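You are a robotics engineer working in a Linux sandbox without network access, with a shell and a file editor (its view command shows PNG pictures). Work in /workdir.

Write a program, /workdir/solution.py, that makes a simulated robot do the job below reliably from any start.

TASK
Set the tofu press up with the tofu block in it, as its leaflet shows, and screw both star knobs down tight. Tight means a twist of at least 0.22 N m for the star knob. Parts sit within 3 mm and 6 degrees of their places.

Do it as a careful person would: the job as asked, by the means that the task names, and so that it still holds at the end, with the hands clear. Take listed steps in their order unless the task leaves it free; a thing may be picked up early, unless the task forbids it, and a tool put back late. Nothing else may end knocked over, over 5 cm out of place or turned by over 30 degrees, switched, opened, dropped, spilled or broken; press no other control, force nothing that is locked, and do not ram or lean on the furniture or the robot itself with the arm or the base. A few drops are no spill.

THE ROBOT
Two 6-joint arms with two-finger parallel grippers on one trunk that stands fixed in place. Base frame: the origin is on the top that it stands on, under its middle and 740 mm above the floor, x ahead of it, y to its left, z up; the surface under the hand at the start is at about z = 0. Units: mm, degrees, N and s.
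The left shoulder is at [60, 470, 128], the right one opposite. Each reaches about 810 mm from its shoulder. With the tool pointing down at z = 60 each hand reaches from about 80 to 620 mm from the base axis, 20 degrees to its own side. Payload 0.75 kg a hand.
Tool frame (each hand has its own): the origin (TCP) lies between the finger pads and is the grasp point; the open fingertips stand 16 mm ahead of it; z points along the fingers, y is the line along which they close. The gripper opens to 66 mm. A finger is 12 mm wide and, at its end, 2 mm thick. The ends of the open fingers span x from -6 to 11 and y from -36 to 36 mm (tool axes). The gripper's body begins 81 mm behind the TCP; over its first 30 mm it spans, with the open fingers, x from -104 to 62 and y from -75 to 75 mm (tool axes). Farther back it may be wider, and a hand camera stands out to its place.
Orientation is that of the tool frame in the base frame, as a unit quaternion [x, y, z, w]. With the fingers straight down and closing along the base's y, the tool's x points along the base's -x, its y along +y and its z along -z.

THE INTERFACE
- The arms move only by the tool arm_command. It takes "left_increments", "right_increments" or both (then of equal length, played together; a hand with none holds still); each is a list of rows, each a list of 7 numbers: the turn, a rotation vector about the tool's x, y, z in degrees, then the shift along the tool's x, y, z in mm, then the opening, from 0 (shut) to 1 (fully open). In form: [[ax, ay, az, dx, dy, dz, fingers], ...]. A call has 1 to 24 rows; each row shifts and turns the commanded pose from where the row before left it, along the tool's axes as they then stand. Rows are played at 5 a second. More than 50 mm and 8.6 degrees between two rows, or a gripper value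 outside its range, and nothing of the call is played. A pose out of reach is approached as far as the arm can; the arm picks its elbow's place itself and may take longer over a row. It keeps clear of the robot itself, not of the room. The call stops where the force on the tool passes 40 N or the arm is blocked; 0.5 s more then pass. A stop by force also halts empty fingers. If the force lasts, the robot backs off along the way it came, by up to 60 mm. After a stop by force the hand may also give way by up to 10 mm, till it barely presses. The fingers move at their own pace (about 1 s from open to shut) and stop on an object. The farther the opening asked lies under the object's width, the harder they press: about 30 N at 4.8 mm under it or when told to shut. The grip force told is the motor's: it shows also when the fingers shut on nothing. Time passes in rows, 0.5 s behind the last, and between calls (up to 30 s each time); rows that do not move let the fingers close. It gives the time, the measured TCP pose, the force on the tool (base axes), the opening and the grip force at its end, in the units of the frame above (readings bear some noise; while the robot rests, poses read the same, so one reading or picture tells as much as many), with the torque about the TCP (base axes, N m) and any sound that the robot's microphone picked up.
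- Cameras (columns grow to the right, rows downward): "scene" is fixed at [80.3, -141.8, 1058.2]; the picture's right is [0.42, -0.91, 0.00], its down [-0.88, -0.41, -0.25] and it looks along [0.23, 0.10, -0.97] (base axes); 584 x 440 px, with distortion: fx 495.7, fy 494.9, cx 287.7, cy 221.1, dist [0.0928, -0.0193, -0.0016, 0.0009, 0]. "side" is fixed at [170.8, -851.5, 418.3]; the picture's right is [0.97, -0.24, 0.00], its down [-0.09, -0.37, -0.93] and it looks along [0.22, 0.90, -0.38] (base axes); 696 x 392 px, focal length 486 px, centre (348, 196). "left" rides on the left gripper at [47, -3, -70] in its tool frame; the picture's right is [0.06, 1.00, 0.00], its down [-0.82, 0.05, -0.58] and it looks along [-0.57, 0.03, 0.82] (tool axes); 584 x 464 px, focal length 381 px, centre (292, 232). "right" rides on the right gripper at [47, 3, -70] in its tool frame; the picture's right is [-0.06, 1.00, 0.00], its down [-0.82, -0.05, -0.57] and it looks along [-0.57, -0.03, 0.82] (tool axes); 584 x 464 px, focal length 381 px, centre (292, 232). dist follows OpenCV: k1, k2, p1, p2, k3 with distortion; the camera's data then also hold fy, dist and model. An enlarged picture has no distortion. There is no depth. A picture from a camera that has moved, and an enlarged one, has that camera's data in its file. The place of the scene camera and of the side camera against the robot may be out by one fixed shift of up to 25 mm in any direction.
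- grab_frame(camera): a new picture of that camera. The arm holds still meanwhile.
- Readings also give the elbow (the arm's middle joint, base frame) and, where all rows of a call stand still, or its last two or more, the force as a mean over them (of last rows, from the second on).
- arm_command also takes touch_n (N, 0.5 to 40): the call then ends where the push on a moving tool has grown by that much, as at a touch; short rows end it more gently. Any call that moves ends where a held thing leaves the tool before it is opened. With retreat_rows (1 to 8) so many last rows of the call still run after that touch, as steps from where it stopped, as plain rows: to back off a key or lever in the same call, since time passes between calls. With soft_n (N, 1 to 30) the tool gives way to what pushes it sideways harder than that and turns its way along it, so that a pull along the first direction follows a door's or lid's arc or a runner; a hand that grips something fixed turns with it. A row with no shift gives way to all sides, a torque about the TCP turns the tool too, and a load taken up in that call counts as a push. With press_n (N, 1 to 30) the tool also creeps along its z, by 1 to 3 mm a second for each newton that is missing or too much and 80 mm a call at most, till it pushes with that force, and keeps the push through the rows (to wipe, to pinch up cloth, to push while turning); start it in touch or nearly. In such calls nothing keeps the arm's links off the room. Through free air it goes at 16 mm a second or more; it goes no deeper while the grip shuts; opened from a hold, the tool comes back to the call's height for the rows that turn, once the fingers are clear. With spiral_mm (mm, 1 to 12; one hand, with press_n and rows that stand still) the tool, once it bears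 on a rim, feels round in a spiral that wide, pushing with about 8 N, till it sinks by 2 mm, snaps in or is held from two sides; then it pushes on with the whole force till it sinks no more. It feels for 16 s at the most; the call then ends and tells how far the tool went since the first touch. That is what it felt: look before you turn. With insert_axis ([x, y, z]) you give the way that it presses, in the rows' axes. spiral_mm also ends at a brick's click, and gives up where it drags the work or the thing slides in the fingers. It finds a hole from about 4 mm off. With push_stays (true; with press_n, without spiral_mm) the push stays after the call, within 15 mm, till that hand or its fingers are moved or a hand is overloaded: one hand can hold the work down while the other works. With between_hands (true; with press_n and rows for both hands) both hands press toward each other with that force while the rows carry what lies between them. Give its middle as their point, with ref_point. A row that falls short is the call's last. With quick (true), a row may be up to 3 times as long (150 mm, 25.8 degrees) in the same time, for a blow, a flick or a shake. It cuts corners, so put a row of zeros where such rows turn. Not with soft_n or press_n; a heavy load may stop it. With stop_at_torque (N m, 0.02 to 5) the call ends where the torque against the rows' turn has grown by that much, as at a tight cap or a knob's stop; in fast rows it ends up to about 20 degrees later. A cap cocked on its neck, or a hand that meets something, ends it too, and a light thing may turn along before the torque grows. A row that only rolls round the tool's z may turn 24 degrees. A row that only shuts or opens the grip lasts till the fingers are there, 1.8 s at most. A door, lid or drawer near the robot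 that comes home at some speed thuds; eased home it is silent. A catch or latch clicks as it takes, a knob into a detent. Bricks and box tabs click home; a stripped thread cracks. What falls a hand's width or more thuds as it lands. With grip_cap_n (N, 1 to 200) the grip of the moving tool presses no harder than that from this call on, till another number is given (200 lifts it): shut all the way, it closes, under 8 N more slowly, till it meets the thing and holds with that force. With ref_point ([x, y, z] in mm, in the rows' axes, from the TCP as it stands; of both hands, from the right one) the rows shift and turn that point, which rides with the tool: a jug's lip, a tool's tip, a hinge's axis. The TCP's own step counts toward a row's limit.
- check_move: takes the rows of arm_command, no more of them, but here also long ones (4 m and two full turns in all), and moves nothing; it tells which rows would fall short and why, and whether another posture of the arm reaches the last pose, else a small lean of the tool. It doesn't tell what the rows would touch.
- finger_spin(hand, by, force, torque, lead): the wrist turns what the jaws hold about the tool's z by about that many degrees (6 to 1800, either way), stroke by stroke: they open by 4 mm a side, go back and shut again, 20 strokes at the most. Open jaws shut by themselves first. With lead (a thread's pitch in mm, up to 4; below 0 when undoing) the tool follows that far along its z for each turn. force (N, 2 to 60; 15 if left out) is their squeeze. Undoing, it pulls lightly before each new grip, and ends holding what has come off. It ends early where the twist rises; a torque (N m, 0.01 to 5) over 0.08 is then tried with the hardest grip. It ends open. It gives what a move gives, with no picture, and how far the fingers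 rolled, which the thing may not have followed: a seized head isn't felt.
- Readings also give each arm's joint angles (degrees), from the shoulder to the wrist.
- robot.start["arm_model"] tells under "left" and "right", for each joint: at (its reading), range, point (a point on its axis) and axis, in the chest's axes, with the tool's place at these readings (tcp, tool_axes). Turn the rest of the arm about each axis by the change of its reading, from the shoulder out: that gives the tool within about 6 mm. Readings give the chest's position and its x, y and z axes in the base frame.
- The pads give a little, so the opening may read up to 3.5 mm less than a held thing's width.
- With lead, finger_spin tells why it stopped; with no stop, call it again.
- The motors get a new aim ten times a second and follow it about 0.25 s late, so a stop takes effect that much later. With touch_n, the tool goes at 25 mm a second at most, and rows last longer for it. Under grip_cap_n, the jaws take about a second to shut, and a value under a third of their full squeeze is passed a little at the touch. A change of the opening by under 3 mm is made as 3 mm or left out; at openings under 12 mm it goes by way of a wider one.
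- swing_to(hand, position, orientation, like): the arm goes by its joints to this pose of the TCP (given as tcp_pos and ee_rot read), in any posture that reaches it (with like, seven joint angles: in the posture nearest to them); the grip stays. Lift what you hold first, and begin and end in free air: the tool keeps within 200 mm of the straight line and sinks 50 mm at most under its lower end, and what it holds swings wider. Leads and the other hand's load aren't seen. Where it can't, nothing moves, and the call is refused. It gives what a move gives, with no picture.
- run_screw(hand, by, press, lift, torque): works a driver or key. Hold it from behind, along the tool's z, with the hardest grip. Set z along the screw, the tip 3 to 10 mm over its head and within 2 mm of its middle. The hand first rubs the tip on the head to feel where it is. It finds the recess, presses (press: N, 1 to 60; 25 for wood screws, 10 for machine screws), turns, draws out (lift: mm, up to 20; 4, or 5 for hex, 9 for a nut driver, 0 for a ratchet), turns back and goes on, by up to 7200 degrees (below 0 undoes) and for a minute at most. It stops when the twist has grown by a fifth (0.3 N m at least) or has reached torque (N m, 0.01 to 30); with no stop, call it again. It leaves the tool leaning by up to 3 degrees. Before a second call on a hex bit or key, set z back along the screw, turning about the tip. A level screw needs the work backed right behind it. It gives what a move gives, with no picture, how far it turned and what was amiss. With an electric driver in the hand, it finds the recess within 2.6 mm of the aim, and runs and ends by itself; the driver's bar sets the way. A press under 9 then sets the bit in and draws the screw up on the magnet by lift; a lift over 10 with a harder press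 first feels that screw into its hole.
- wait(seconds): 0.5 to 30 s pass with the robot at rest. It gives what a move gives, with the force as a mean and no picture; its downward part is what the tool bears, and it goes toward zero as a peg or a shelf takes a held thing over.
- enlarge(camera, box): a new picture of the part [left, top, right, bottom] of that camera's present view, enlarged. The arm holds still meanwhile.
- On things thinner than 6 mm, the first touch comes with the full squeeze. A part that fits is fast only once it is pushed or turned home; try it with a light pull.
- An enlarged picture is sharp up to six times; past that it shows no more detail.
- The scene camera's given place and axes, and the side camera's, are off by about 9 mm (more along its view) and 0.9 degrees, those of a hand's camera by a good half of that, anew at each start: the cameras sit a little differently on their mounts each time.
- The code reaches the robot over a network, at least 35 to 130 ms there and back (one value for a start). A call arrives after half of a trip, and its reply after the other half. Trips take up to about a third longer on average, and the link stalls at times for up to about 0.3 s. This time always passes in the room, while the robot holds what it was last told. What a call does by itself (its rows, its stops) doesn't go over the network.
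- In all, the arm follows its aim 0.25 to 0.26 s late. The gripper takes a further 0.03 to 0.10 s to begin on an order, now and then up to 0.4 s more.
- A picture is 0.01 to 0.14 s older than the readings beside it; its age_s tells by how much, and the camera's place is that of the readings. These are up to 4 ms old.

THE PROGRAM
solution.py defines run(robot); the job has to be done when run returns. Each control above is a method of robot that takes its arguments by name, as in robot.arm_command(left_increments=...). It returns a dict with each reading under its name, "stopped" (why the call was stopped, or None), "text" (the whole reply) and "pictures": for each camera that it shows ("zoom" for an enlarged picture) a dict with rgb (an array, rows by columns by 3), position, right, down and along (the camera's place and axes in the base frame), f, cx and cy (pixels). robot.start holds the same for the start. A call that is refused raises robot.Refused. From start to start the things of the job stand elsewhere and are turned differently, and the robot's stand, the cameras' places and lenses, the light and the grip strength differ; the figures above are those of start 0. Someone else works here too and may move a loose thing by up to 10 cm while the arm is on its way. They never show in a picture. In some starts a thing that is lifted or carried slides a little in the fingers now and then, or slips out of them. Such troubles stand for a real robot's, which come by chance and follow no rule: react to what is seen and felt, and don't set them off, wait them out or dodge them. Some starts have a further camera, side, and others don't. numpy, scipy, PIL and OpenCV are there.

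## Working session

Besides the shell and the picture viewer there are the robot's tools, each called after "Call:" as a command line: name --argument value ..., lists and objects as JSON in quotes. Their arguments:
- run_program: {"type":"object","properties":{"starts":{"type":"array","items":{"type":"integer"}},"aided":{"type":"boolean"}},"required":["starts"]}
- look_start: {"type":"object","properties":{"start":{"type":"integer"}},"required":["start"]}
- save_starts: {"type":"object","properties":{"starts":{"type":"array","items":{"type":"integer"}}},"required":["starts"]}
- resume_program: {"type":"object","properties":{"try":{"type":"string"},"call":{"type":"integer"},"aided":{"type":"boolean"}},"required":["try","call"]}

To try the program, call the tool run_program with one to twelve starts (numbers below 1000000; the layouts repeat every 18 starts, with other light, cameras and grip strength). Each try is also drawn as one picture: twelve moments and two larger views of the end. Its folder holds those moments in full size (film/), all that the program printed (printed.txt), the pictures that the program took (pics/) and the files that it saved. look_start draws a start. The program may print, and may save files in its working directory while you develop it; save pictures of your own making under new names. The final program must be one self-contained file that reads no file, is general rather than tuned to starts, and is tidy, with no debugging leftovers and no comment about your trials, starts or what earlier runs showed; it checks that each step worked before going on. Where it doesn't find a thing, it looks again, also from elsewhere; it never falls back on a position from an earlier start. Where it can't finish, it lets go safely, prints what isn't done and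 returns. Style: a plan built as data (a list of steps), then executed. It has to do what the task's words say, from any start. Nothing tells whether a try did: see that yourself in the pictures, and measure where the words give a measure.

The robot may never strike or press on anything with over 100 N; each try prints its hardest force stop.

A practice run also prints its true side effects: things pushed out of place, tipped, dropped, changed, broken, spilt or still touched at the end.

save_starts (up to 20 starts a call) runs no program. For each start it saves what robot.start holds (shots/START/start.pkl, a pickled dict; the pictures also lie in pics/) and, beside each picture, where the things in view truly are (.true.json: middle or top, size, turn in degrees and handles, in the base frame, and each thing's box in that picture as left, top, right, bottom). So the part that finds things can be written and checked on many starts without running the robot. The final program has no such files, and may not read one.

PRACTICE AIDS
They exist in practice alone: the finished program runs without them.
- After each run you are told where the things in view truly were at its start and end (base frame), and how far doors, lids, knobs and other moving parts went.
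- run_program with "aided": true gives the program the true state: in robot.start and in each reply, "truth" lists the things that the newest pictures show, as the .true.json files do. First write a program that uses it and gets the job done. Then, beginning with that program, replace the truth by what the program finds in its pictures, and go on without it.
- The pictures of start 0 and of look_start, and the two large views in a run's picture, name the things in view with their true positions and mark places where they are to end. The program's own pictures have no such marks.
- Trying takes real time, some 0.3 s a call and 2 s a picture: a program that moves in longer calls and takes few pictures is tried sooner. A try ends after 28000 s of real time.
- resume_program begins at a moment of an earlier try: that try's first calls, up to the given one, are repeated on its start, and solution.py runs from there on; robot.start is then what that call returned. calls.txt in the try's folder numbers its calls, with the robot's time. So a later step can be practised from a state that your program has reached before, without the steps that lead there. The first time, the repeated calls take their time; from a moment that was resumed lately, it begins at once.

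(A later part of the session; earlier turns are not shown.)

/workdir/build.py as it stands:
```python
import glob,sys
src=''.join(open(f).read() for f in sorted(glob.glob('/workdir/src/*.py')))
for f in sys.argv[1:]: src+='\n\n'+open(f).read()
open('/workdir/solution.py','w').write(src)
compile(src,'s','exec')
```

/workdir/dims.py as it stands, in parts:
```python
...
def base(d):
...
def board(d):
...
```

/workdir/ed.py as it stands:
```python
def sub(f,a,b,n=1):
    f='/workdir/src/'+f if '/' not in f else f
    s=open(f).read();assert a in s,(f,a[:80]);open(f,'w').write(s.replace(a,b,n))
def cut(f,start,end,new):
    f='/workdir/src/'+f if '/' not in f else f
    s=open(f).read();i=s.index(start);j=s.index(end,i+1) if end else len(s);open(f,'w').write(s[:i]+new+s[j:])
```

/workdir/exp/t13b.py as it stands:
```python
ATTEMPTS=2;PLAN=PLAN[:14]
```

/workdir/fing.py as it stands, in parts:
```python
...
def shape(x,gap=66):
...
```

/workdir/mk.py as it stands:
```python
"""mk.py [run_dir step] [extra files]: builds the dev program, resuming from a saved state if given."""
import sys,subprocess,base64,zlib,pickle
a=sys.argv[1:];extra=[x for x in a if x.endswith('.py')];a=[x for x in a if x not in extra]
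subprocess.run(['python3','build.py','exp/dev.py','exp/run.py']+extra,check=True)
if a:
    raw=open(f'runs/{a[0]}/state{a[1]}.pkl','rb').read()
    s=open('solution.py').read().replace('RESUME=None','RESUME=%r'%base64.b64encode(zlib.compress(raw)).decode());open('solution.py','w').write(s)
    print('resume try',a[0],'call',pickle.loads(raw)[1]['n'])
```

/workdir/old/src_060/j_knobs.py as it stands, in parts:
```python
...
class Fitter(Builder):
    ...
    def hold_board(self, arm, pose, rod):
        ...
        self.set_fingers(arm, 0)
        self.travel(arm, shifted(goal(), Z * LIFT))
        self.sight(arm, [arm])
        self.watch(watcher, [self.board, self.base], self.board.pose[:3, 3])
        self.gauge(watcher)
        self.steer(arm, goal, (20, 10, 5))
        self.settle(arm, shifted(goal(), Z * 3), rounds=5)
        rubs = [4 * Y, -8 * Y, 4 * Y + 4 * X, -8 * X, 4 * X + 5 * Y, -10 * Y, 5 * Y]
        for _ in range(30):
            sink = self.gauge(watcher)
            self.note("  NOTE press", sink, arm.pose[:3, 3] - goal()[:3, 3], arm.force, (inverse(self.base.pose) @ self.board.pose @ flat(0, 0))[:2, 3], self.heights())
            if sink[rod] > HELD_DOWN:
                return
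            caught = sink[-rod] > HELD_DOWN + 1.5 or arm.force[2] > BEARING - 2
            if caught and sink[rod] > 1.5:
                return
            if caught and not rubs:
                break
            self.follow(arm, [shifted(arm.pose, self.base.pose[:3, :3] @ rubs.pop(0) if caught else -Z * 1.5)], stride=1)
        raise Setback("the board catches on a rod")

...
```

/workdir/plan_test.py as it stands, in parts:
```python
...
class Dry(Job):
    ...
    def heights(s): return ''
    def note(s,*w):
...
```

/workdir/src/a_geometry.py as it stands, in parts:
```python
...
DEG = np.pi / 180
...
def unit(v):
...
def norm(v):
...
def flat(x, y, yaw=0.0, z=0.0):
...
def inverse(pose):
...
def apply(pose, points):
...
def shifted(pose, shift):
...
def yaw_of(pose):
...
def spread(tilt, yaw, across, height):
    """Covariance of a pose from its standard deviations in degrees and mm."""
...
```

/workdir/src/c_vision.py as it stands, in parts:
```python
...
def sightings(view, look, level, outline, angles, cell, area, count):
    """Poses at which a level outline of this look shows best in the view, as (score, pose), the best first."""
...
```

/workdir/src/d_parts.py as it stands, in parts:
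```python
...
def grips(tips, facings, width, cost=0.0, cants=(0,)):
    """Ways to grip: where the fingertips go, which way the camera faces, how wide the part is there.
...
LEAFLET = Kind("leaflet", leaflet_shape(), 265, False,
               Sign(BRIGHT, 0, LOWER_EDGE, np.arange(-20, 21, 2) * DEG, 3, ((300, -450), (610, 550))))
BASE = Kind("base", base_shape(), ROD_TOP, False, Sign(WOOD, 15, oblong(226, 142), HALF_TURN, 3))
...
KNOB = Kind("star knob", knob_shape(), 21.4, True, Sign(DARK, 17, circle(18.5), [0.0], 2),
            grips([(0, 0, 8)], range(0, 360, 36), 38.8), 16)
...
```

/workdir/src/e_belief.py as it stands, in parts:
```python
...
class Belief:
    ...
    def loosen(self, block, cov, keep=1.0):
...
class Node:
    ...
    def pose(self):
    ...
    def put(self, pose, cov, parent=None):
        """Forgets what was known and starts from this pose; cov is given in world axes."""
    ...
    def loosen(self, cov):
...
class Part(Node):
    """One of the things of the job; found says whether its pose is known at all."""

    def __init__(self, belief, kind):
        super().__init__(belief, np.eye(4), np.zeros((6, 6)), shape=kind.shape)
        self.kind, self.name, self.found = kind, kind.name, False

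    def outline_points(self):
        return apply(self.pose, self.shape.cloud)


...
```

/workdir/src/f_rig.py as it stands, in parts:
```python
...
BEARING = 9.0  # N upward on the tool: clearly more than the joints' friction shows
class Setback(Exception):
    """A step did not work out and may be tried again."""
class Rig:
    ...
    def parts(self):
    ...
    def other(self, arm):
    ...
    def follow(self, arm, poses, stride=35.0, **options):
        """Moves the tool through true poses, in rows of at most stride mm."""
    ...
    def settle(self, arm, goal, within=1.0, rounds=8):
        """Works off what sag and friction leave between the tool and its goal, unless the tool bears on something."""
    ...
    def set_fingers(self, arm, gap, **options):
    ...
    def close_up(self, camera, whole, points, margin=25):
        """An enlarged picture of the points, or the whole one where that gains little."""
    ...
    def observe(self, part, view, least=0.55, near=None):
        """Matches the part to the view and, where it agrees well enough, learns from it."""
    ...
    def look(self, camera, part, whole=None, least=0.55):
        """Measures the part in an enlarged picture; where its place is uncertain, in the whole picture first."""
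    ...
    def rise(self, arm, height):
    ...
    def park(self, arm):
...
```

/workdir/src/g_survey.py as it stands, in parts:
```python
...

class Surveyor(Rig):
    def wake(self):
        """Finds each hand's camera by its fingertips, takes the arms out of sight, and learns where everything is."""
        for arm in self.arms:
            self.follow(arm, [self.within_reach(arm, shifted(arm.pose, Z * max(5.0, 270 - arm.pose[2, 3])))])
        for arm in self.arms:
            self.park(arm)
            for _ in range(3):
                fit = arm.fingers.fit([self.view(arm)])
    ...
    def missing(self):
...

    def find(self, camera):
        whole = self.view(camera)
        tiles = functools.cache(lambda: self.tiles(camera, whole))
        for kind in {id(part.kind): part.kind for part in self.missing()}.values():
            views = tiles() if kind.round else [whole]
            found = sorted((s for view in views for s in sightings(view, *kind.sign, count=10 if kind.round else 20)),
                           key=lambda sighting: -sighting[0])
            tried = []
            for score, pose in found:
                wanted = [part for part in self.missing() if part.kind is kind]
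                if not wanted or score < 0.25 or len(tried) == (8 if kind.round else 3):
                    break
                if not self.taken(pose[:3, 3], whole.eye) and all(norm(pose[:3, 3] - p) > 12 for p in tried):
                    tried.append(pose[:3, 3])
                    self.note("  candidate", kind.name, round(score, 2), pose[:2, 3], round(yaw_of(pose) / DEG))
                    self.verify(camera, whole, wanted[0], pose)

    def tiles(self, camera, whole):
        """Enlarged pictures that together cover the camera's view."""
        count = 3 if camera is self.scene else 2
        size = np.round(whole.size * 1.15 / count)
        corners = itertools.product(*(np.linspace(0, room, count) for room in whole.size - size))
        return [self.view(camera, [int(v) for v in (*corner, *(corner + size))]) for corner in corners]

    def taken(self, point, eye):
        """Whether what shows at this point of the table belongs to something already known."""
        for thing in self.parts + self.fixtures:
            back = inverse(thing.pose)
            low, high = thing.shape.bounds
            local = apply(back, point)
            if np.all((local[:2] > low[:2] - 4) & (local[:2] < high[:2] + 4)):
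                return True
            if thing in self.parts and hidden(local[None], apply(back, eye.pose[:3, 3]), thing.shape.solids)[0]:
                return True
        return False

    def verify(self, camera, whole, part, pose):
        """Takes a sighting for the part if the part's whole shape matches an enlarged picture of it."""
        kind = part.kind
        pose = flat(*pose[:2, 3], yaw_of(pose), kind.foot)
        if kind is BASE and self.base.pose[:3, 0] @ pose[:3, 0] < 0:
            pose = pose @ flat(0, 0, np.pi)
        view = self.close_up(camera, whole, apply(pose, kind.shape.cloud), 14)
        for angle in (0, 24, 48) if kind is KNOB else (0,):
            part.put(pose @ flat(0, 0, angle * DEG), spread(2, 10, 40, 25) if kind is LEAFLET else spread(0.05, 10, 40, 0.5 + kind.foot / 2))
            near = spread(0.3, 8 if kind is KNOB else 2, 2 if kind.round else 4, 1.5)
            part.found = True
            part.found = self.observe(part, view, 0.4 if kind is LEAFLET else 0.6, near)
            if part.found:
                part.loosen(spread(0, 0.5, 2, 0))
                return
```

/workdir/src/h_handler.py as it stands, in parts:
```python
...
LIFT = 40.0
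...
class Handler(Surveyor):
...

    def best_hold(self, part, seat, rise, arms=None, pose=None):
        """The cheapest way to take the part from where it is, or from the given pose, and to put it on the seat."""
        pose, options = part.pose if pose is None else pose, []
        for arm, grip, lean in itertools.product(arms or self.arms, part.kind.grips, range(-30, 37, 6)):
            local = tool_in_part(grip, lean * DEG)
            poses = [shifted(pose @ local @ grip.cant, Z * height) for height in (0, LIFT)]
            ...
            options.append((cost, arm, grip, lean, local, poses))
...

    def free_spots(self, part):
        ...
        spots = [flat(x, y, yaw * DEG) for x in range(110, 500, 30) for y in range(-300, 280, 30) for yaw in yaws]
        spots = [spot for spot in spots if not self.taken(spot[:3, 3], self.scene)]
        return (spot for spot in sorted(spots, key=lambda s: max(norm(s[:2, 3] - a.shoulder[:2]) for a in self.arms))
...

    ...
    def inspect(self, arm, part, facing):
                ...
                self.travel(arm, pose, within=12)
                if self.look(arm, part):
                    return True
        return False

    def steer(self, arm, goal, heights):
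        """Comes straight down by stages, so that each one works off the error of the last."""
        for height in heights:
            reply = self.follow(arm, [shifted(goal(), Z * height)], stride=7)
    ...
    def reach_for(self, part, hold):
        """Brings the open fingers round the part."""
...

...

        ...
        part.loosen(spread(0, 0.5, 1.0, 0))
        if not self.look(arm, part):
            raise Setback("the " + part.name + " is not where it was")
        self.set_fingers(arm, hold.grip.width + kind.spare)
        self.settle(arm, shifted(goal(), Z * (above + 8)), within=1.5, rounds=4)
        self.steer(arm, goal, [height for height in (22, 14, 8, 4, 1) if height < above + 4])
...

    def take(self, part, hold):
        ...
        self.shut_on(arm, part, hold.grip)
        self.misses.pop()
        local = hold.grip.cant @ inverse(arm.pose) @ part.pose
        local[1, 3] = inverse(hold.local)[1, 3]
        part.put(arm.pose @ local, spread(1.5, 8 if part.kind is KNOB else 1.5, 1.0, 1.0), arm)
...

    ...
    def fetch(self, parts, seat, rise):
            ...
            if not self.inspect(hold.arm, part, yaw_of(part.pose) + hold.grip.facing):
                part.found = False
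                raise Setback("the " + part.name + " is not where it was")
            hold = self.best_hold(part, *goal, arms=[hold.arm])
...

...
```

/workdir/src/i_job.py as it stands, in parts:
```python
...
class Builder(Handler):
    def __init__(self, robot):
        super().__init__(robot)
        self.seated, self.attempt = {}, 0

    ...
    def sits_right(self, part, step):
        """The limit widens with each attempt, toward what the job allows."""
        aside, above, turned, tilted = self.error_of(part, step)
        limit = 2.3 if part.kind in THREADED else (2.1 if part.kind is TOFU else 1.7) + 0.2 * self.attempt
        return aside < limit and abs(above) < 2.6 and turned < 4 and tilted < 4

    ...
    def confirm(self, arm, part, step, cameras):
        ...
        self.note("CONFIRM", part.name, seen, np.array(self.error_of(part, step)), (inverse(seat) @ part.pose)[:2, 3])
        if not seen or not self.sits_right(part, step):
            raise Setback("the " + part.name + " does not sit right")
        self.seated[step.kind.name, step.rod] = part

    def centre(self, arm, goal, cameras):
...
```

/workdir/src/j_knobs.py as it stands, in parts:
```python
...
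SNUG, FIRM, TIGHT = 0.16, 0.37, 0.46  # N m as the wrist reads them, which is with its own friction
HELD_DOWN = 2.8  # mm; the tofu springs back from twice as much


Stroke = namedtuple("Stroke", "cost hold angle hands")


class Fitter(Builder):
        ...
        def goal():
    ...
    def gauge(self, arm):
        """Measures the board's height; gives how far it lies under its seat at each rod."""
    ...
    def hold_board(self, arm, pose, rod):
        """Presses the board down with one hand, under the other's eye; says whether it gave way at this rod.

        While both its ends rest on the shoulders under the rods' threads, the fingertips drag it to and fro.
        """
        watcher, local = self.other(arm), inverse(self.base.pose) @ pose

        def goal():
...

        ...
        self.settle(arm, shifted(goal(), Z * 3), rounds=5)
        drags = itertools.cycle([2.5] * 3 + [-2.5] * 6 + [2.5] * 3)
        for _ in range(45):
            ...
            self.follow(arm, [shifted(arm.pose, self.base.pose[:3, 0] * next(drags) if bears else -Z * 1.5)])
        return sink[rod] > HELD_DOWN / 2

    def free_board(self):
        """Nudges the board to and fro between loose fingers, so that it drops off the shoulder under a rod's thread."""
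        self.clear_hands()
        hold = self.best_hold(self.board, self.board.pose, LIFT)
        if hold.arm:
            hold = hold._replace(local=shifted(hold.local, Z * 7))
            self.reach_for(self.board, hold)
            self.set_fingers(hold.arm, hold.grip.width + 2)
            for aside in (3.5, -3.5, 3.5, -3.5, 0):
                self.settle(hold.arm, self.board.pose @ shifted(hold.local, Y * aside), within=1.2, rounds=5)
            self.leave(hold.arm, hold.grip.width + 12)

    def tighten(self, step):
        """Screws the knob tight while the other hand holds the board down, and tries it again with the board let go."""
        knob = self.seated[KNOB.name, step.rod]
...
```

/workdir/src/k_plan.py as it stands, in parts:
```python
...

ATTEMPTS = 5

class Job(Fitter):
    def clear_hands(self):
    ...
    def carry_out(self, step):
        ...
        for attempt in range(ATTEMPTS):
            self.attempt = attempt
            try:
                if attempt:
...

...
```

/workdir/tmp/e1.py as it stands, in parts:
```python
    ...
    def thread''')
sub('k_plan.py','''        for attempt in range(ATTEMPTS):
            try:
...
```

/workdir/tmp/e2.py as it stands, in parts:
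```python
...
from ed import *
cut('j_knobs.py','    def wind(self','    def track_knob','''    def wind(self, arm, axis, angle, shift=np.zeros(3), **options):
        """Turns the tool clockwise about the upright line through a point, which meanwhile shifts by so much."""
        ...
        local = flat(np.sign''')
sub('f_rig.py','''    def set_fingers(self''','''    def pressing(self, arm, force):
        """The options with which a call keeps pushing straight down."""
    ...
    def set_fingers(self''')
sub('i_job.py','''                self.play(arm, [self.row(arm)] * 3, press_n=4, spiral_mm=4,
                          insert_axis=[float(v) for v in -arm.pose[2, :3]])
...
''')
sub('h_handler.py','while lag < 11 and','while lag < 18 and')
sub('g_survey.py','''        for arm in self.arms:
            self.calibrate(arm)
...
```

```bash
cd /workdir && python3 - <<'E'
from ed import *
sub('j_knobs.py','''says whether it gave way at this rod.

        While both its ends rest on the shoulders under the rods' threads, the fingertips drag it to and fro.
        """''','''says whether it gave way at this rod."""''')
cut('j_knobs.py','        drags = itertools','        return sink[rod] >','''        for _ in range(30):
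            sink = self.gauge(watcher)
            self.note("  NOTE press", np.array(list(sink.values())), arm.pose[:3, 3] - goal()[:3, 3], arm.force, (inverse(self.base.pose) @ self.board.pose @ flat(0, 0))[:2, 3], self.heights())
            if sink[rod] > HELD_DOWN or sink[-rod] > max(sink[rod], 0) + 3 or arm.force[2] > BEARING:
                break
            self.follow(arm, [shifted(arm.pose, -Z * 1.5)])
''')
cut('j_knobs.py','    def free_board(self):','    def tighten(self, step):','''    def free_board(self):
        """Nudges the board's handle from all sides, so that the board drops off the shoulders under the rods' threads."""
        self.clear_hands()
        for tip, shifts in NUDGES:
            hold = self.best_hold(self.board, self.board.pose, LIFT, choices=grips([tip], (0, 180), 6))
            if hold.arm:
                self.note("hold nudge", hold.arm.name, round(hold.cost, 2), hold.grip.facing / DEG, "lean", round(-np.arcsin(hold.local[2, 0]) / DEG))
                self.park(self.other(hold.arm))
                self.reach_for(self.board, hold)
                for shift in shifts:
                    self.settle(hold.arm, self.board.pose @ shifted(hold.local, shift), within=1.2, rounds=5)
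                self.rise(hold.arm, 45)

''')
sub('j_knobs.py','''twice as much


Stroke''','''twice as much
NUDGES = [((52, 16, 26), np.outer([-8.5, -2], X)), ((-52, 16, 26), np.outer([8.5, 2], X)),
          ((0, 0, 24), np.outer([7.5, -7.5, 7.5, 0], Y))]  # where on the board the open fingers go, and how they shift

Stroke''')
sub('h_handler.py','def best_hold(self, part, seat, rise, arms=None, pose=None):','def best_hold(self, part, seat, rise, arms=None, pose=None, choices=None):')
sub('h_handler.py','arms or self.arms, part.kind.grips, range','arms or self.arms, choices or part.kind.grips, range')
E
python3 mk.py 064_start80 13 exp/t13b.py
```

```text
resume try 064_start80 call 967
```

Call:
resume_program --try "064_start80" --call 967 --aided true

```text
start 80: the program ran to its end; ended at 1352 s after 195 calls; force stops 0; side effects: none; picture: runs/066_start80/film.png
truly, at the start (base frame, mm): press base middle [335.0, 62.0, 66.0], turned -86.0 degrees; drip pan middle [377.0, 301.0, 11.0], turned -54.0 degrees; draining grid middle [155.0, 258.0, 19.0], turned -3.0 degrees; tofu block middle [392.0, 486.0, 25.0], turned -91.0 degrees; pressing board middle [508.0, -257.0, 17.0], turned 179.0 degrees; steel collar middle [205.0, 135.0, 4.0], turned 21.0 degrees; spacer sleeve middle [276.0, -262.0, 12.0], turned -111.0 degrees; steel collar middle [185.0, 67.0, 4.0], turned 135.0 degrees; spacer sleeve middle [301.0, -164.0, 12.0], turned 85.0 degrees; star knob middle [182.0, -150.0, 11.0], turned -116.0 degrees; star knob middle [361.0, -134.0, 11.0], turned 137.0 degrees; tofu press leaflet middle [621.0, 33.0, 133.0], turned -87.0 degrees
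truly, at the end (base frame, mm): press base middle [333.0, 64.0, 66.0], turned -87.0 degrees; drip pan middle [334.0, 64.0, 31.0], turned -87.0 degrees; draining grid middle [332.0, 66.0, 43.0], turned -87.0 degrees; tofu block middle [332.0, 65.0, 53.0], turned 93.0 degrees; pressing board middle [332.0, 64.0, 91.0], turned -87.0 degrees; steel collar middle [328.0, 154.0, 92.0], turned 129.0 degrees; spacer sleeve middle [328.0, 153.0, 108.0], turned -64.0 degrees; steel collar middle [336.0, -25.0, 92.0], turned 118.0 degrees; spacer sleeve middle [336.0, -25.0, 108.0], turned 82.0 degrees; star knob middle [329.0, 154.0, 131.0], turned 139.0 degrees; star knob middle [337.0, -26.0, 130.0], turned 117.0 degrees; tofu dish middle [392.0, 486.0, 5.0], turned -91.0 degrees; salt pot middle [307.0, -740.0, 21.0], turned -90.0 degrees; juice glass middle [397.0, -740.0, 43.0], turned -90.0 degrees; pepper shaker middle [237.0, -840.0, 31.0], turned -90.0 degrees
```

```bash
cd /workdir && grep "hold nudge" runs/066_start80/fits.txt; ./kt 066_start80 150 | awk '/^press/{l=$0;next}{if(l)print l;l="";print}' | sed 's/ kno.*//; s/after \[[^]]*\] \[[^]]*\]//' | head -20;  grep "gap \(27\|28\)\." runs/066_start80/moves.txt | sed 's/  */ /g; s/ r \[[^]]*\]//; s/ j \[[^]]*\]//; s/pan.*boa/boa/; s/ f[0-9]* / /; s/rows . //; s/ \[\] / /; s/gap [^ ]* //' | awk '{split($0,a,"-> "); split(a[2],b,/[][ ]+/); if (b[4]<122) print}' | cut -c1-100 | head -48
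```

```text
# hold nudge left 2.88 180.0 lean -12
# hold nudge left 1.63 180.0 lean 18
# hold nudge left 0.21 180.0 lean 0
# == 13 screw the first
press [-0.56 -0.79] [1.77 -2.42 -0.49] [1.7 0. 9.4] [0.23 -0.71] boa74
# Setback: the board catches on a rod
press [3.39 3.18] [0.72 -0.09 -3.98] [0. 0.5 2.8] [-0.83 -0.93] boa70
# stroke right 180.0 lean 6.0
  T179 F -0.08  o1.0 z121.0 [335.2 62.21] -87.9 boa68
 stopped in row 8 (right hand): the torque grew by the amount asked; the commanded pose is now the measured on (35.4 -0.05)(35.4 -0.26)(35.4 -0.31)(35.4 -0.29)(35.4 -0.28)(35.4 -0.32)(35.4 -0.34)(35.4 -0.42)(35.4 -0.52)T58 True -0.52  o2.7 z120.2 [334.62 61.81] -87.7 boa69
(35.8 -0.32)(35.8 -0.62)tight True 119.03 boa74
1020 l d [-0.1 0.3 -3.5] -> [317.5 114.6 120.3] F [ 0.8 -1.9 1.3] | bas335,61,66/-87 boa334,60,91
1021 l d [ 0.9 -8.8 -1. ] -> [318.4 109.4 116.6] F [-3.9 7. -0.1] | bas335,61,66/-87 boa334,60,91
1022 l d [-0. -2.6 1.9] -> [318.9 107.3 118.3] F [-3.7 7.7 -1.5] | bas335,61,66/-87 boa334,60,91
1023 l d [-0.4 -1.1 0.7] -> [319. 107.3 118.4] F [-3.9 8.1 -1. ] | bas335,61,66/-87 boa334,60,91
1024 l d [-0.4 -1.1 0.7] -> [319.1 107.2 118.3] F [-2.7 6.6 1.2] | bas335,61,66/-87 boa334,60,91
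1025 l d [-0.5 -1. 0.7] -> [319.2 107.2 118.4] F [-3.2 7.6 3.9] | bas335,61,66/-87 boa334,60,91
1026 l d [-1.2 5.1 0.9] -> [319.1 107.6 118.2] F [ 1.7 -0.7 4.3] | bas335,61,66/-87 boa334,60,91
1027 l d [-0.7 3.3 0.8] -> [317.9 108.6 117.3] F [ 3. -3.6 0.4] | bas335,61,66/-87 boa334,60,91
1028 l d [0. 2.5 1.4] -> [315.8 109.4 117. ] F [ 3.9 -4.8 -0.6] | bas335,61,66/-87 boa334,60,91
1029 l d [1.5 2. 1.6] -> [315.3 110.6 117.5] F [ 3.4 -4.7 -0.9] | bas335,61,66/-87 boa334,60,91
1030 l d [1.9 1.2 1.3] -> [316.2 112.3 117.9] F [ 1.9 -3.7 -1.8] | bas335,61,66/-87 boa334,60,91
1042 l d [ 0.3 0.9 -6.9] -> [323.3 15.6 121.7] F [-0.2 -0.6 1.6] | bas335,61,66/-87 boa334,60,91
1043 l d [ 0.3 0.2 -2.6] -> [322.8 15.3 117.4] F [-0.3 0.5 1.7] | bas335,61,66/-87 boa334,60,91
1044 l d [0.4 8.9 0.7] -> [320.4 17.1 112.6] F [ 6.4 -12.7 2.3] | bas335,61,66/-87 boa333,62,90
1045 l d [1.9 4.9 3.9] -> [320. 17.5 112.8] F [ 8.5 -17.3 -1.7] | bas334,61,66/-87 boa333,62,90
1046 l d [2.1 4.7 3.7] -> [317.6 19.7 117. ] F [ 6.7 -17.4 -1.9] | bas333,63,66/-87 boa332,64,91
1047 l d [3.8 3.2 0.8] -> [316.9 20.8 117.7] F [ 5.2 -19.4 -2.3] | bas333,63,66/-87 boa332,64,91
1048 l d [4.3 2.4 0.3] -> [316.6 21.6 117.6] F [ 2.9 -18.4 -1.8] | bas333,64,66/-87 boa332,65,91
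1049 l d [ 7. -3.7 0.5] -> [321.3 23.6 121.6] F [-3.7 -4.7 -3. ] | bas333,64,66/-87 boa333,65,91
1051 l d [-2. -4.6 -3.5] -> [332.2 24.4 120.5] F [-3.2 3.1 1.2] | bas333,64,66/-87 boa333,65,89
1052 l d [-6.1 -4.6 -1.6] -> [335.3 25.6 118. ] F [-2. 2.9 0.9] | bas333,64,66/-87 boa333,65,90
1053 l d [-8.3 -5.3 0.2] -> [328.9 20.9 118.5] F [-0.5 1.8 0.3] | bas333,64,66/-87 boa332,65,91
1060 l d [ 0.3 0.6 -11. ] -> [335.5 66.8 119.9] F [-1.5 2.3 -0.1] | bas333,64,66/-87 boa332,65,91
1061 l d [-0.2 1. -1.3] -> [335. 67.8 114.6] F [ 1.2 -3.6 1.1] | bas333,64,66/-87 boa332,65,91
1062 l d [ 0.4 -0.1 1. ] -> [336. 68.5 113.6] F [ 3.1 -4.2 0.4] | bas333,64,66/-87 boa332,65,91
1063 l d [-0.6 -0.8 1. ] -> [335.3 68.3 110.7] F [ 3.9 -5.6 -0.5] | bas333,64,66/-87 boa332,65,91
1064 l d [ 0. -0.4 2.7] -> [335.3 68.3 110.8] F [ 1.1 -1.4 0.3] | bas333,64,66/-87 boa332,65,91
1065 l d [ 0. -0.4 2.7] -> [335.6 68.4 113.2] F [ 3.4 -4.1 0. ] | bas333,64,66/-87 boa332,65,91
1066 l d [-7.7 -1. 1.4] -> [330.5 68.3 116.6] F [ 4.8 -5.6 0.6] | bas333,64,66/-87 boa332,65,91
1067 l d [-1.8 -0.6 -1.4] -> [330.4 68.5 116.7] F [ 3.7 -5.8 1.2] | bas333,64,66/-87 boa332,65,91
1068 l d [-1.7 -0.8 -1.4] -> [330.2 68.7 115.3] F [ 3.4 -3.6 -0.1] | bas333,64,66/-87 boa332,65,91
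1069 l d [-1.6 -0.9 -0.5] -> [330. 68.7 115.3] F [ 2.8 -2.6 -0.4] | bas333,64,66/-87 boa332,65,91
1070 l d [-1.4 -0.9 -0.5] -> [329.6 68.7 115.4] F [ 2.3 -1.5 -0.6] | bas333,64,66/-87 boa332,65,91
1071 l d [13.2 -1. -0.7] -> [333.5 64.7 119.7] F [-3.7 5.1 -1.3] | bas333,64,66/-87 boa332,65,91
1072 l d [ 6.5 2.3 -3.6] -> [339.3 66.1 117.5] F [-4.4 4.4 -1.5] | bas333,64,66/-87 boa332,65,91
1073 l d [ 2.5 1.3 -1.9] -> [340.1 65.2 117.4] F [-1.5 0.2 2.7] | bas333,64,66/-87 boa332,65,91
1074 l d [ 1.9 1.9 -1.9] -> [340.7 65.1 117. ] F [-3. 0.6 1. ] | bas333,64,66/-87 boa333,65,91
1075 l d [ 1.5 2. -1.6] -> [341.2 65.9 114.7] F [-2.8 1.4 0.6] | bas333,64,66/-87 boa333,65,90
1076 l d [-13.2 1.2 0.1] -> [337.9 73.3 104.4] F [ 4.5 -6.5 0.1] | bas333,64,66/-87 boa333,65,90
1077 l d [-7. -4.1 7.3] -> [331.2 69.9 109.6] F [ 5. -6.3 1.2] | bas333,64,66/-87 boa333,65,91
1078 l d [-2.2 -1.8 3.7] -> [330. 68.8 112.9] F [ 4.1 -4.8 -0.4] | bas333,64,66/-87 boa332,65,91
1079 l d [-1.4 -1.1 1.3] -> [329.8 68.5 113.8] F [ 4.1 -3.8 0. ] | bas333,64,66/-87 boa332,64,91
1080 l d [-1.2 -0.9 0.7] -> [329.6 68.5 114. ] F [ 3.7 -3.3 -1.5] | bas333,64,66/-87 boa332,64,91
1081 l d [ 5.9 -1. 0.8] -> [329.8 66.7 117.8] F [-0.8 2.5 -2.4] | bas333,64,66/-87 boa332,64,91
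1083 l d [ 3.1 1.7 -6. ] -> [333.6 66. 118.6] F [-3.1 3.9 -2. ] | bas333,64,66/-87 boa332,64,91
1084 l d [ 1.4 1. -2.6] -> [335.3 66.6 117.2] F [-0.4 -0.3 1. ] | bas333,64,66/-87 boa332,64,91
1085 l d [ 0.2 0.6 -1.6] -> [335.5 66.7 116.7] F [-0.1 1. 1. ] | bas333,64,66/-87 boa332,64,91
```

```bash
cd /workdir && python3 - <<'E'
from ed import *
sub('j_knobs.py','''                    self.settle(hold.arm, self.board.pose @ shifted(hold.local, shift), within=1.2, rounds=5)
''','''                    self.nudge(hold.arm, apply(self.board.pose, hold.local[:3, 3] + shift))
''')
sub('j_knobs.py','''    def free_board(self):''','''    def nudge(self, arm, point):
        """Moves the tool sideways to the point, or until it is resisted."""
        for _ in range(10):
            way = (point - arm.pose[:3, 3]) * [1, 1, 0]
            if norm(way) < 1.2 or arm.force @ unit(way) < -BEARING:
                break
            self.follow(arm, [shifted(arm.pose, unit(way) * min(norm(way), 3))])

    def free_board(self):''')
E
python3 mk.py 064_start80 13 exp/t13b.py
```

```text
resume try 064_start80 call 967
```

Call:
resume_program --try "064_start80" --call 967 --aided true

```text
start 80: the program ran to its end; ended at 1373 s after 227 calls; force stops 0; side effects: none; picture: runs/067_start80/film.png
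truly, at the start (base frame, mm): press base middle [335.0, 62.0, 66.0], turned -86.0 degrees; drip pan middle [377.0, 301.0, 11.0], turned -54.0 degrees; draining grid middle [155.0, 258.0, 19.0], turned -3.0 degrees; tofu block middle [392.0, 486.0, 25.0], turned -91.0 degrees; pressing board middle [508.0, -257.0, 17.0], turned 179.0 degrees; steel collar middle [205.0, 135.0, 4.0], turned 21.0 degrees; spacer sleeve middle [276.0, -262.0, 12.0], turned -111.0 degrees; steel collar middle [185.0, 67.0, 4.0], turned 135.0 degrees; spacer sleeve middle [301.0, -164.0, 12.0], turned 85.0 degrees; star knob middle [182.0, -150.0, 11.0], turned -116.0 degrees; star knob middle [361.0, -134.0, 11.0], turned 137.0 degrees; tofu press leaflet middle [621.0, 33.0, 133.0], turned -87.0 degrees
truly, at the end (base frame, mm): press base middle [335.0, 61.0, 66.0], turned -87.0 degrees; drip pan middle [336.0, 61.0, 31.0], turned -86.0 degrees; draining grid middle [334.0, 62.0, 43.0], turned -86.0 degrees; tofu block middle [334.0, 62.0, 53.0], turned 93.0 degrees; pressing board middle [334.0, 61.0, 91.0], turned -87.0 degrees; steel collar middle [329.0, 151.0, 92.0], turned 131.0 degrees; spacer sleeve middle [330.0, 150.0, 108.0], turned -62.0 degrees; steel collar middle [339.0, -28.0, 92.0], turned 118.0 degrees; spacer sleeve middle [339.0, -28.0, 108.0], turned 82.0 degrees; star knob middle [329.0, 151.0, 131.0], turned 140.0 degrees; star knob middle [340.0, -29.0, 130.0], turned 118.0 degrees; tofu dish middle [392.0, 486.0, 5.0], turned -91.0 degrees; salt pot middle [307.0, -740.0, 21.0], turned -90.0 degrees; juice glass middle [397.0, -740.0, 43.0], turned -90.0 degrees; pepper shaker middle [237.0, -840.0, 31.0], turned -90.0 degrees
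```

```bash
cd /workdir && grep "hold nudge" runs/067_start80/fits.txt; ./kt 067_start80 150 | awk '/^press/{l=$0;next}{if(l)print l;l="";print}' | sed 's/ kno.*//; s/after \[[^]]*\] \[[^]]*\]//' | cut -c1-100| head -20;  grep "gap \(27\|28\)\." runs/067_start80/moves.txt | sed 's/  */ /g; s/ r \[[^]]*\]//; s/ j \[[^]]*\]//; s/pan[^ ]* //; s/ f[0-9]* / /; s/rows . //; s/ \[\] / /; s/gap [^ ]* //; s/d \[[^]]*\]//' | awk '{split($0,a,"-> "); split(a[2],b,/[][ ]+/); if (b[4]<124) print}' | cut -c1-120 | sed -n '1~2p' | head -24
```

```text
# hold nudge left 2.76 180.0 lean -12
# hold nudge left 1.61 180.0 lean 18
# hold nudge left 0.21 180.0 lean 0
# == 13 screw the first
press [-0.63 -1.02] [0.88 -4.66 -0.66] [2. -1.1 12.] [0.37 -0.64] boa74
# Setback: the board catches on a rod
press [2.95 2.72] [-0.45 -1.37 -4.31] [0.7 -0.4 3.5] [-0.94 -0.96] boa70
# stroke right 180.0 lean 6.0
  T180 F -0.06  o2.9 z121.1 [336.56 59.58] -86.9 boa68
 stopped in row 8 (right hand): the torque grew by the amount asked; the commanded pose is now the m
(35.8 -0.28)(35.8 -0.62)tight True 119.88 boa74
1024 l  -> [319. 114.2 121.6] F [-0.2 -1.3 1.7] | bas335,61,66/-87 gri334,62,43 blo334,62,53 boa334,60,91
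1026 l  -> [318.1 114.3 114.8] F [-2.3 2.8 -0.4] | bas335,61,66/-87 gri334,62,43 blo334,62,53 boa334,60,91
1028 l  -> [319.1 109.4 114.7] F [-2.8 5.7 -1.2] | bas335,61,66/-87 gri334,62,43 blo334,62,53 boa334,60,91
1030 l  -> [319.5 109.1 114.8] F [-4.5 12.1 0.7] | bas335,61,66/-87 gri334,62,43 blo334,62,53 boa334,60,91
1032 l  -> [319.2 109.5 114.3] F [ 3.2 -2.8 7.4] | bas335,61,66/-87 gri334,62,43 blo334,62,53 boa334,60,91
1034 l  -> [316.9 111.6 111.3] F [ 4.1 -4.1 2.8] | bas335,61,66/-87 gri334,62,43 blo334,62,53 boa334,60,91
1036 l  -> [316.9 111.7 111.3] F [ 2.5 -1.3 2.1] | bas335,61,66/-87 gri334,62,43 blo334,62,53 boa334,60,91
1049 l  -> [324.4 14.7 120.7] F [ 1.4 -1.9 1.6] | bas335,61,66/-87 gri334,62,43 blo334,62,53 boa334,60,91
1051 l  -> [322.9 16.2 117.3] F [ 2.6 -4.2 6.2] | bas335,61,66/-87 gri334,62,43 blo334,62,53 boa334,60,91
1053 l  -> [320.8 18.5 115.3] F [ 3.2 -6.2 1.5] | bas335,61,66/-87 gri334,62,43 blo334,62,52 boa334,62,89
1055 l  -> [320.1 19.4 114.2] F [ 6.6 -12.9 -0.2] | bas335,61,66/-87 gri334,63,43 blo334,62,51 boa333,62,88
1057 l  -> [320.1 19.7 115.4] F [ 3. -9.9 -0.9] | bas335,61,66/-87 gri334,63,43 blo334,62,52 boa333,62,89
1059 l  -> [320.5 19.4 118.3] F [-3.9 0.5 -2. ] | bas335,61,66/-87 gri334,63,43 blo334,62,53 boa334,62,91
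1061 l  -> [327.4 20.1 118.3] F [-3.5 3.9 -0.7] | bas335,61,66/-87 gri334,63,43 blo334,62,53 boa335,62,90
1063 l  -> [327.6 20.1 118.3] F [-2.7 1.6 0.3] | bas335,61,66/-87 gri334,63,43 blo334,62,53 boa335,62,90
1065 l  -> [325.8 18.8 118.3] F [-0.5 0.5 0.6] | bas335,61,66/-87 gri334,63,43 blo334,62,53 boa335,62,91
1073 l  -> [337.4 67.5 120.9] F [ 1.1 -1. 0.6] | bas335,61,66/-87 gri334,63,43 blo334,62,53 boa335,62,91
1075 l  -> [338.4 67. 116.1] F [ 0.1 -1.1 0.7] | bas335,61,66/-87 gri334,63,43 blo334,62,53 boa335,62,91
1077 l  -> [333. 67.6 110.5] F [ 2.1 -2.6 1.4] | bas335,61,66/-87 gri334,63,43 blo334,62,53 boa335,62,91
1079 l  -> [332.3 68. 109. ] F [ 4.6 -3.2 1.1] | bas335,61,66/-87 gri334,63,43 blo334,62,53 boa334,62,91
1081 l  -> [331.2 67.8 108.6] F [ 4.9 -2.1 1.9] | bas335,61,66/-87 gri334,63,43 blo334,62,53 boa333,62,90
1083 l  -> [331.1 67.8 108.6] F [ 4.5 -1.1 0.3] | bas335,61,66/-87 gri334,63,43 blo334,62,53 boa333,62,90
1085 l  -> [331.1 67.7 108.8] F [ 2.8 3.2 -1.5] | bas335,61,66/-87 gri334,63,43 blo334,62,53 boa333,62,90
1087 l  -> [331.7 65.9 110.9] F [-1.3 5.1 -1.9] | bas335,61,66/-87 gri334,62,43 blo334,62,53 boa333,62,91
```

```bash
cd /workdir && python3 - <<'E'
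from ed import *
sub('j_knobs.py','''            way = (point - arm.pose[:3, 3]) * [1, 1, 0]
            if norm(way) < 1.2 or arm.force @ unit(way) < -BEARING:
                break
            self.follow(arm, [shifted(arm.pose, unit(way) * min(norm(way), 3))])''','''            way = (point - arm.pose[:3, 3]) * [1, 1, 0.3]
            if norm(way[:2]) < 1.2 or arm.force[:2] @ unit(way[:2]) < -BEARING:
                break
            self.follow(arm, [shifted(arm.pose, unit(way) * min(norm(way), 3))])''')
sub('e_belief.py','''found says whether its pose is known at all."""''','''found says whether its pose is known at all, fallen that it may lie anyhow."""''')
sub('e_belief.py','self.kind, self.name, self.found = kind, kind.name, False','self.kind, self.name, self.found, self.fallen = kind, kind.name, False, False')
sub('f_rig.py','''                part.found = False
                raise Setback("the " + part.name + " slipped''','''                part.found, part.fallen = False, True
                raise Setback("the " + part.name + " slipped''')
sub('h_handler.py','''        if not self.look(arm, part):
            raise Setback("the " + part.name + " is not where it was")
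        self.set_fingers(arm, hold''','''        if not self.look(arm, part):
            part.found = part.parent is self.base
            raise Setback("the " + part.name + " is not where it was")
        self.set_fingers(arm, hold''')
sub('h_handler.py','''                if self.look(arm, part):
                    return True
''','''                if self.look(arm, part):
                    return True
                if part.fallen:
                    part.loosen(ASKEW)
                    if self.look(arm, part, least=0.65):
                        return True
''')
sub('h_handler.py','''        self.misses.pop()
''','''        self.misses.pop()
        part.fallen = False
''')
cut('g_survey.py','    def find(self, camera):','    def tiles(','''    def find(self, camera):
        """Looks for all that is missing in what the camera shows; what has fallen may also lie on something else."""
        whole = self.view(camera)
        tiles = functools.cache(lambda: self.tiles(camera, whole))
        for kind in {id(part.kind): part.kind for part in self.missing()}.values():
            views = tiles() if kind.round else [whole]
            found = sorted((s for view in views for s in sightings(view, *kind.sign, count=10 if kind.round else 20)),
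                           key=lambda sighting: -sighting[0])
            for part in [part for part in self.missing() if part.kind is kind]:
                tried, rivals = [], [other for other in self.parts if other.kind is kind or not part.fallen]
                for score, pose in found:
                    if part.found or score < 0.25 or len(tried) == (8 if kind.round else 3) * (1 + part.fallen):
                        break
                    if not self.taken(pose[:3, 3], whole.eye, rivals) and all(norm(pose[:3, 3] - p) > 12 for p in tried):
                        tried.append(pose[:3, 3])
                        self.note("  candidate", kind.name, round(score, 2), pose[:2, 3], round(yaw_of(pose) / DEG))
                        self.verify(camera, whole, part, pose)

''')
sub('g_survey.py','''    def taken(self, point, eye):
        """Whether what shows at this point of the table belongs to something already known."""
        for thing in self.parts + self.fixtures:''','''    def taken(self, point, eye, parts):
        """Whether what shows at this point of the table belongs to the robot or to one of these parts."""
        for thing in parts + self.fixtures:''')
sub('g_survey.py','if thing in self.parts and hidden','if thing in parts and hidden')
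sub('h_handler.py','self.taken(spot[:3, 3], self.scene)','self.taken(spot[:3, 3], self.scene, self.parts)')
cut('g_survey.py','    def verify(self',None,'''    def guesses(self, part, pose, eye):
        """The ways in which a part sighted at this pose may lie, as (pose, its covariance, how widely to search)."""
        kind = part.kind
        cov = spread(2, 10, 40, 25) if kind is LEAFLET else spread(0.05, 10, 40, 0.5 + kind.foot / 2)
        near = spread(0.3, 8 if kind is KNOB else 2, 2 if kind.round else 4, 1.5)
        for angle in (0, 24, 48) if kind is KNOB else (0,):
            yield flat(*pose[:2, 3], yaw_of(pose) + angle * DEG, kind.foot), cov, near
        ray = eye.pose[:3, 3] - pose[:3, 3]
        for height in (10, 30, 80) if part.fallen else ():
            yield shifted(pose, ray * height / ray[2] - Z * pose[2, 3]), cov + ASKEW, near + ASKEW

    def verify(self, camera, whole, part, pose):
        """Takes a sighting for the part if the part's whole shape matches an enlarged picture of it."""
        kind = part.kind
        if kind is BASE and self.base.pose[:3, 0] @ pose[:3, 0] < 0:
            pose = pose @ flat(0, 0, np.pi)
        view = self.close_up(camera, whole, apply(flat(*pose[:2, 3], yaw_of(pose), kind.foot), kind.shape.cloud), 14)
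        for guess, cov, near in self.guesses(part, pose, whole.eye):
            part.put(guess, cov)
            part.found = True
            part.found = self.observe(part, view, 0.4 if kind is LEAFLET else 0.6, near)
            if part.found:
                part.loosen(spread(0, 0.5, 2, 0))
                return
''')
sub('g_survey.py','class Surveyor(Rig):','''ASKEW = spread(8, 4, 4, 10)


class Surveyor(Rig):''')
sub('i_job.py','self.seated, self.attempt = {}, 0','self.seated, self.misfits = {}, []')
sub('i_job.py','''        """The limit widens with each attempt, toward what the job allows."""''','''        """The limit widens each time the part has missed it, toward what the job allows."""''')
sub('i_job.py','0.2 * self.attempt','0.2 * min(self.misfits.count(part), 4)')
sub('i_job.py','''        if not seen or not self.sits_right(part, step):
''','''        if not seen or not self.sits_right(part, step):
            self.misfits.append(part)
            part.found, part.fallen = bool(seen), not seen
''')
sub('k_plan.py','            self.attempt = attempt\n','')
sub('k_plan.py','ATTEMPTS = 5','ATTEMPTS = 7')
E
grep -n "attempt" src/*.py; python3 mk.py 064_start82 2 exp/once.py; cat exp/once.py; echo 'PLAN=PLAN[:3]' > exp/p3.py;  python3 mk.py 064_start82 2 exp/p3.py
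```

```text
src/k_plan.py:34:        for attempt in range(ATTEMPTS):
src/k_plan.py:36:                if attempt:
resume try 064_start82 call 123

ATTEMPTS=1
PLAN=PLAN[:4]
resume try 064_start82 call 123
```

```bash
cd /workdir && ls && wc -l src/*.py && python3 mk.py 064_start82 2 exp/p3.py
```

```text
build.py
cal.py
cal2.py
cal3.py
devlib.py
dims.py
dims2.py
drift.py
ed.py
ev.py
exp
final.py
fing.py
fit1.py
kl
kt
lg
mk.py
mont.py
mv
old
pics
plan_test.py
replay1.py
runs
shots
smoke.py
solution.py
src
start0
t1.py
t2.py
t3.py
t4.py
t5.py
t6.py
tmp
tools_list.py
tools_mont.py
tools_reach.py
   113 src/a_geometry.py
   130 src/b_shapes.py
   341 src/c_vision.py
   185 src/d_parts.py
   188 src/e_belief.py
   264 src/f_rig.py
   132 src/g_survey.py
   295 src/h_handler.py
   175 src/i_job.py
   235 src/j_knobs.py
    85 src/k_plan.py
  2143 total
resume try 064_start82 call 123
```

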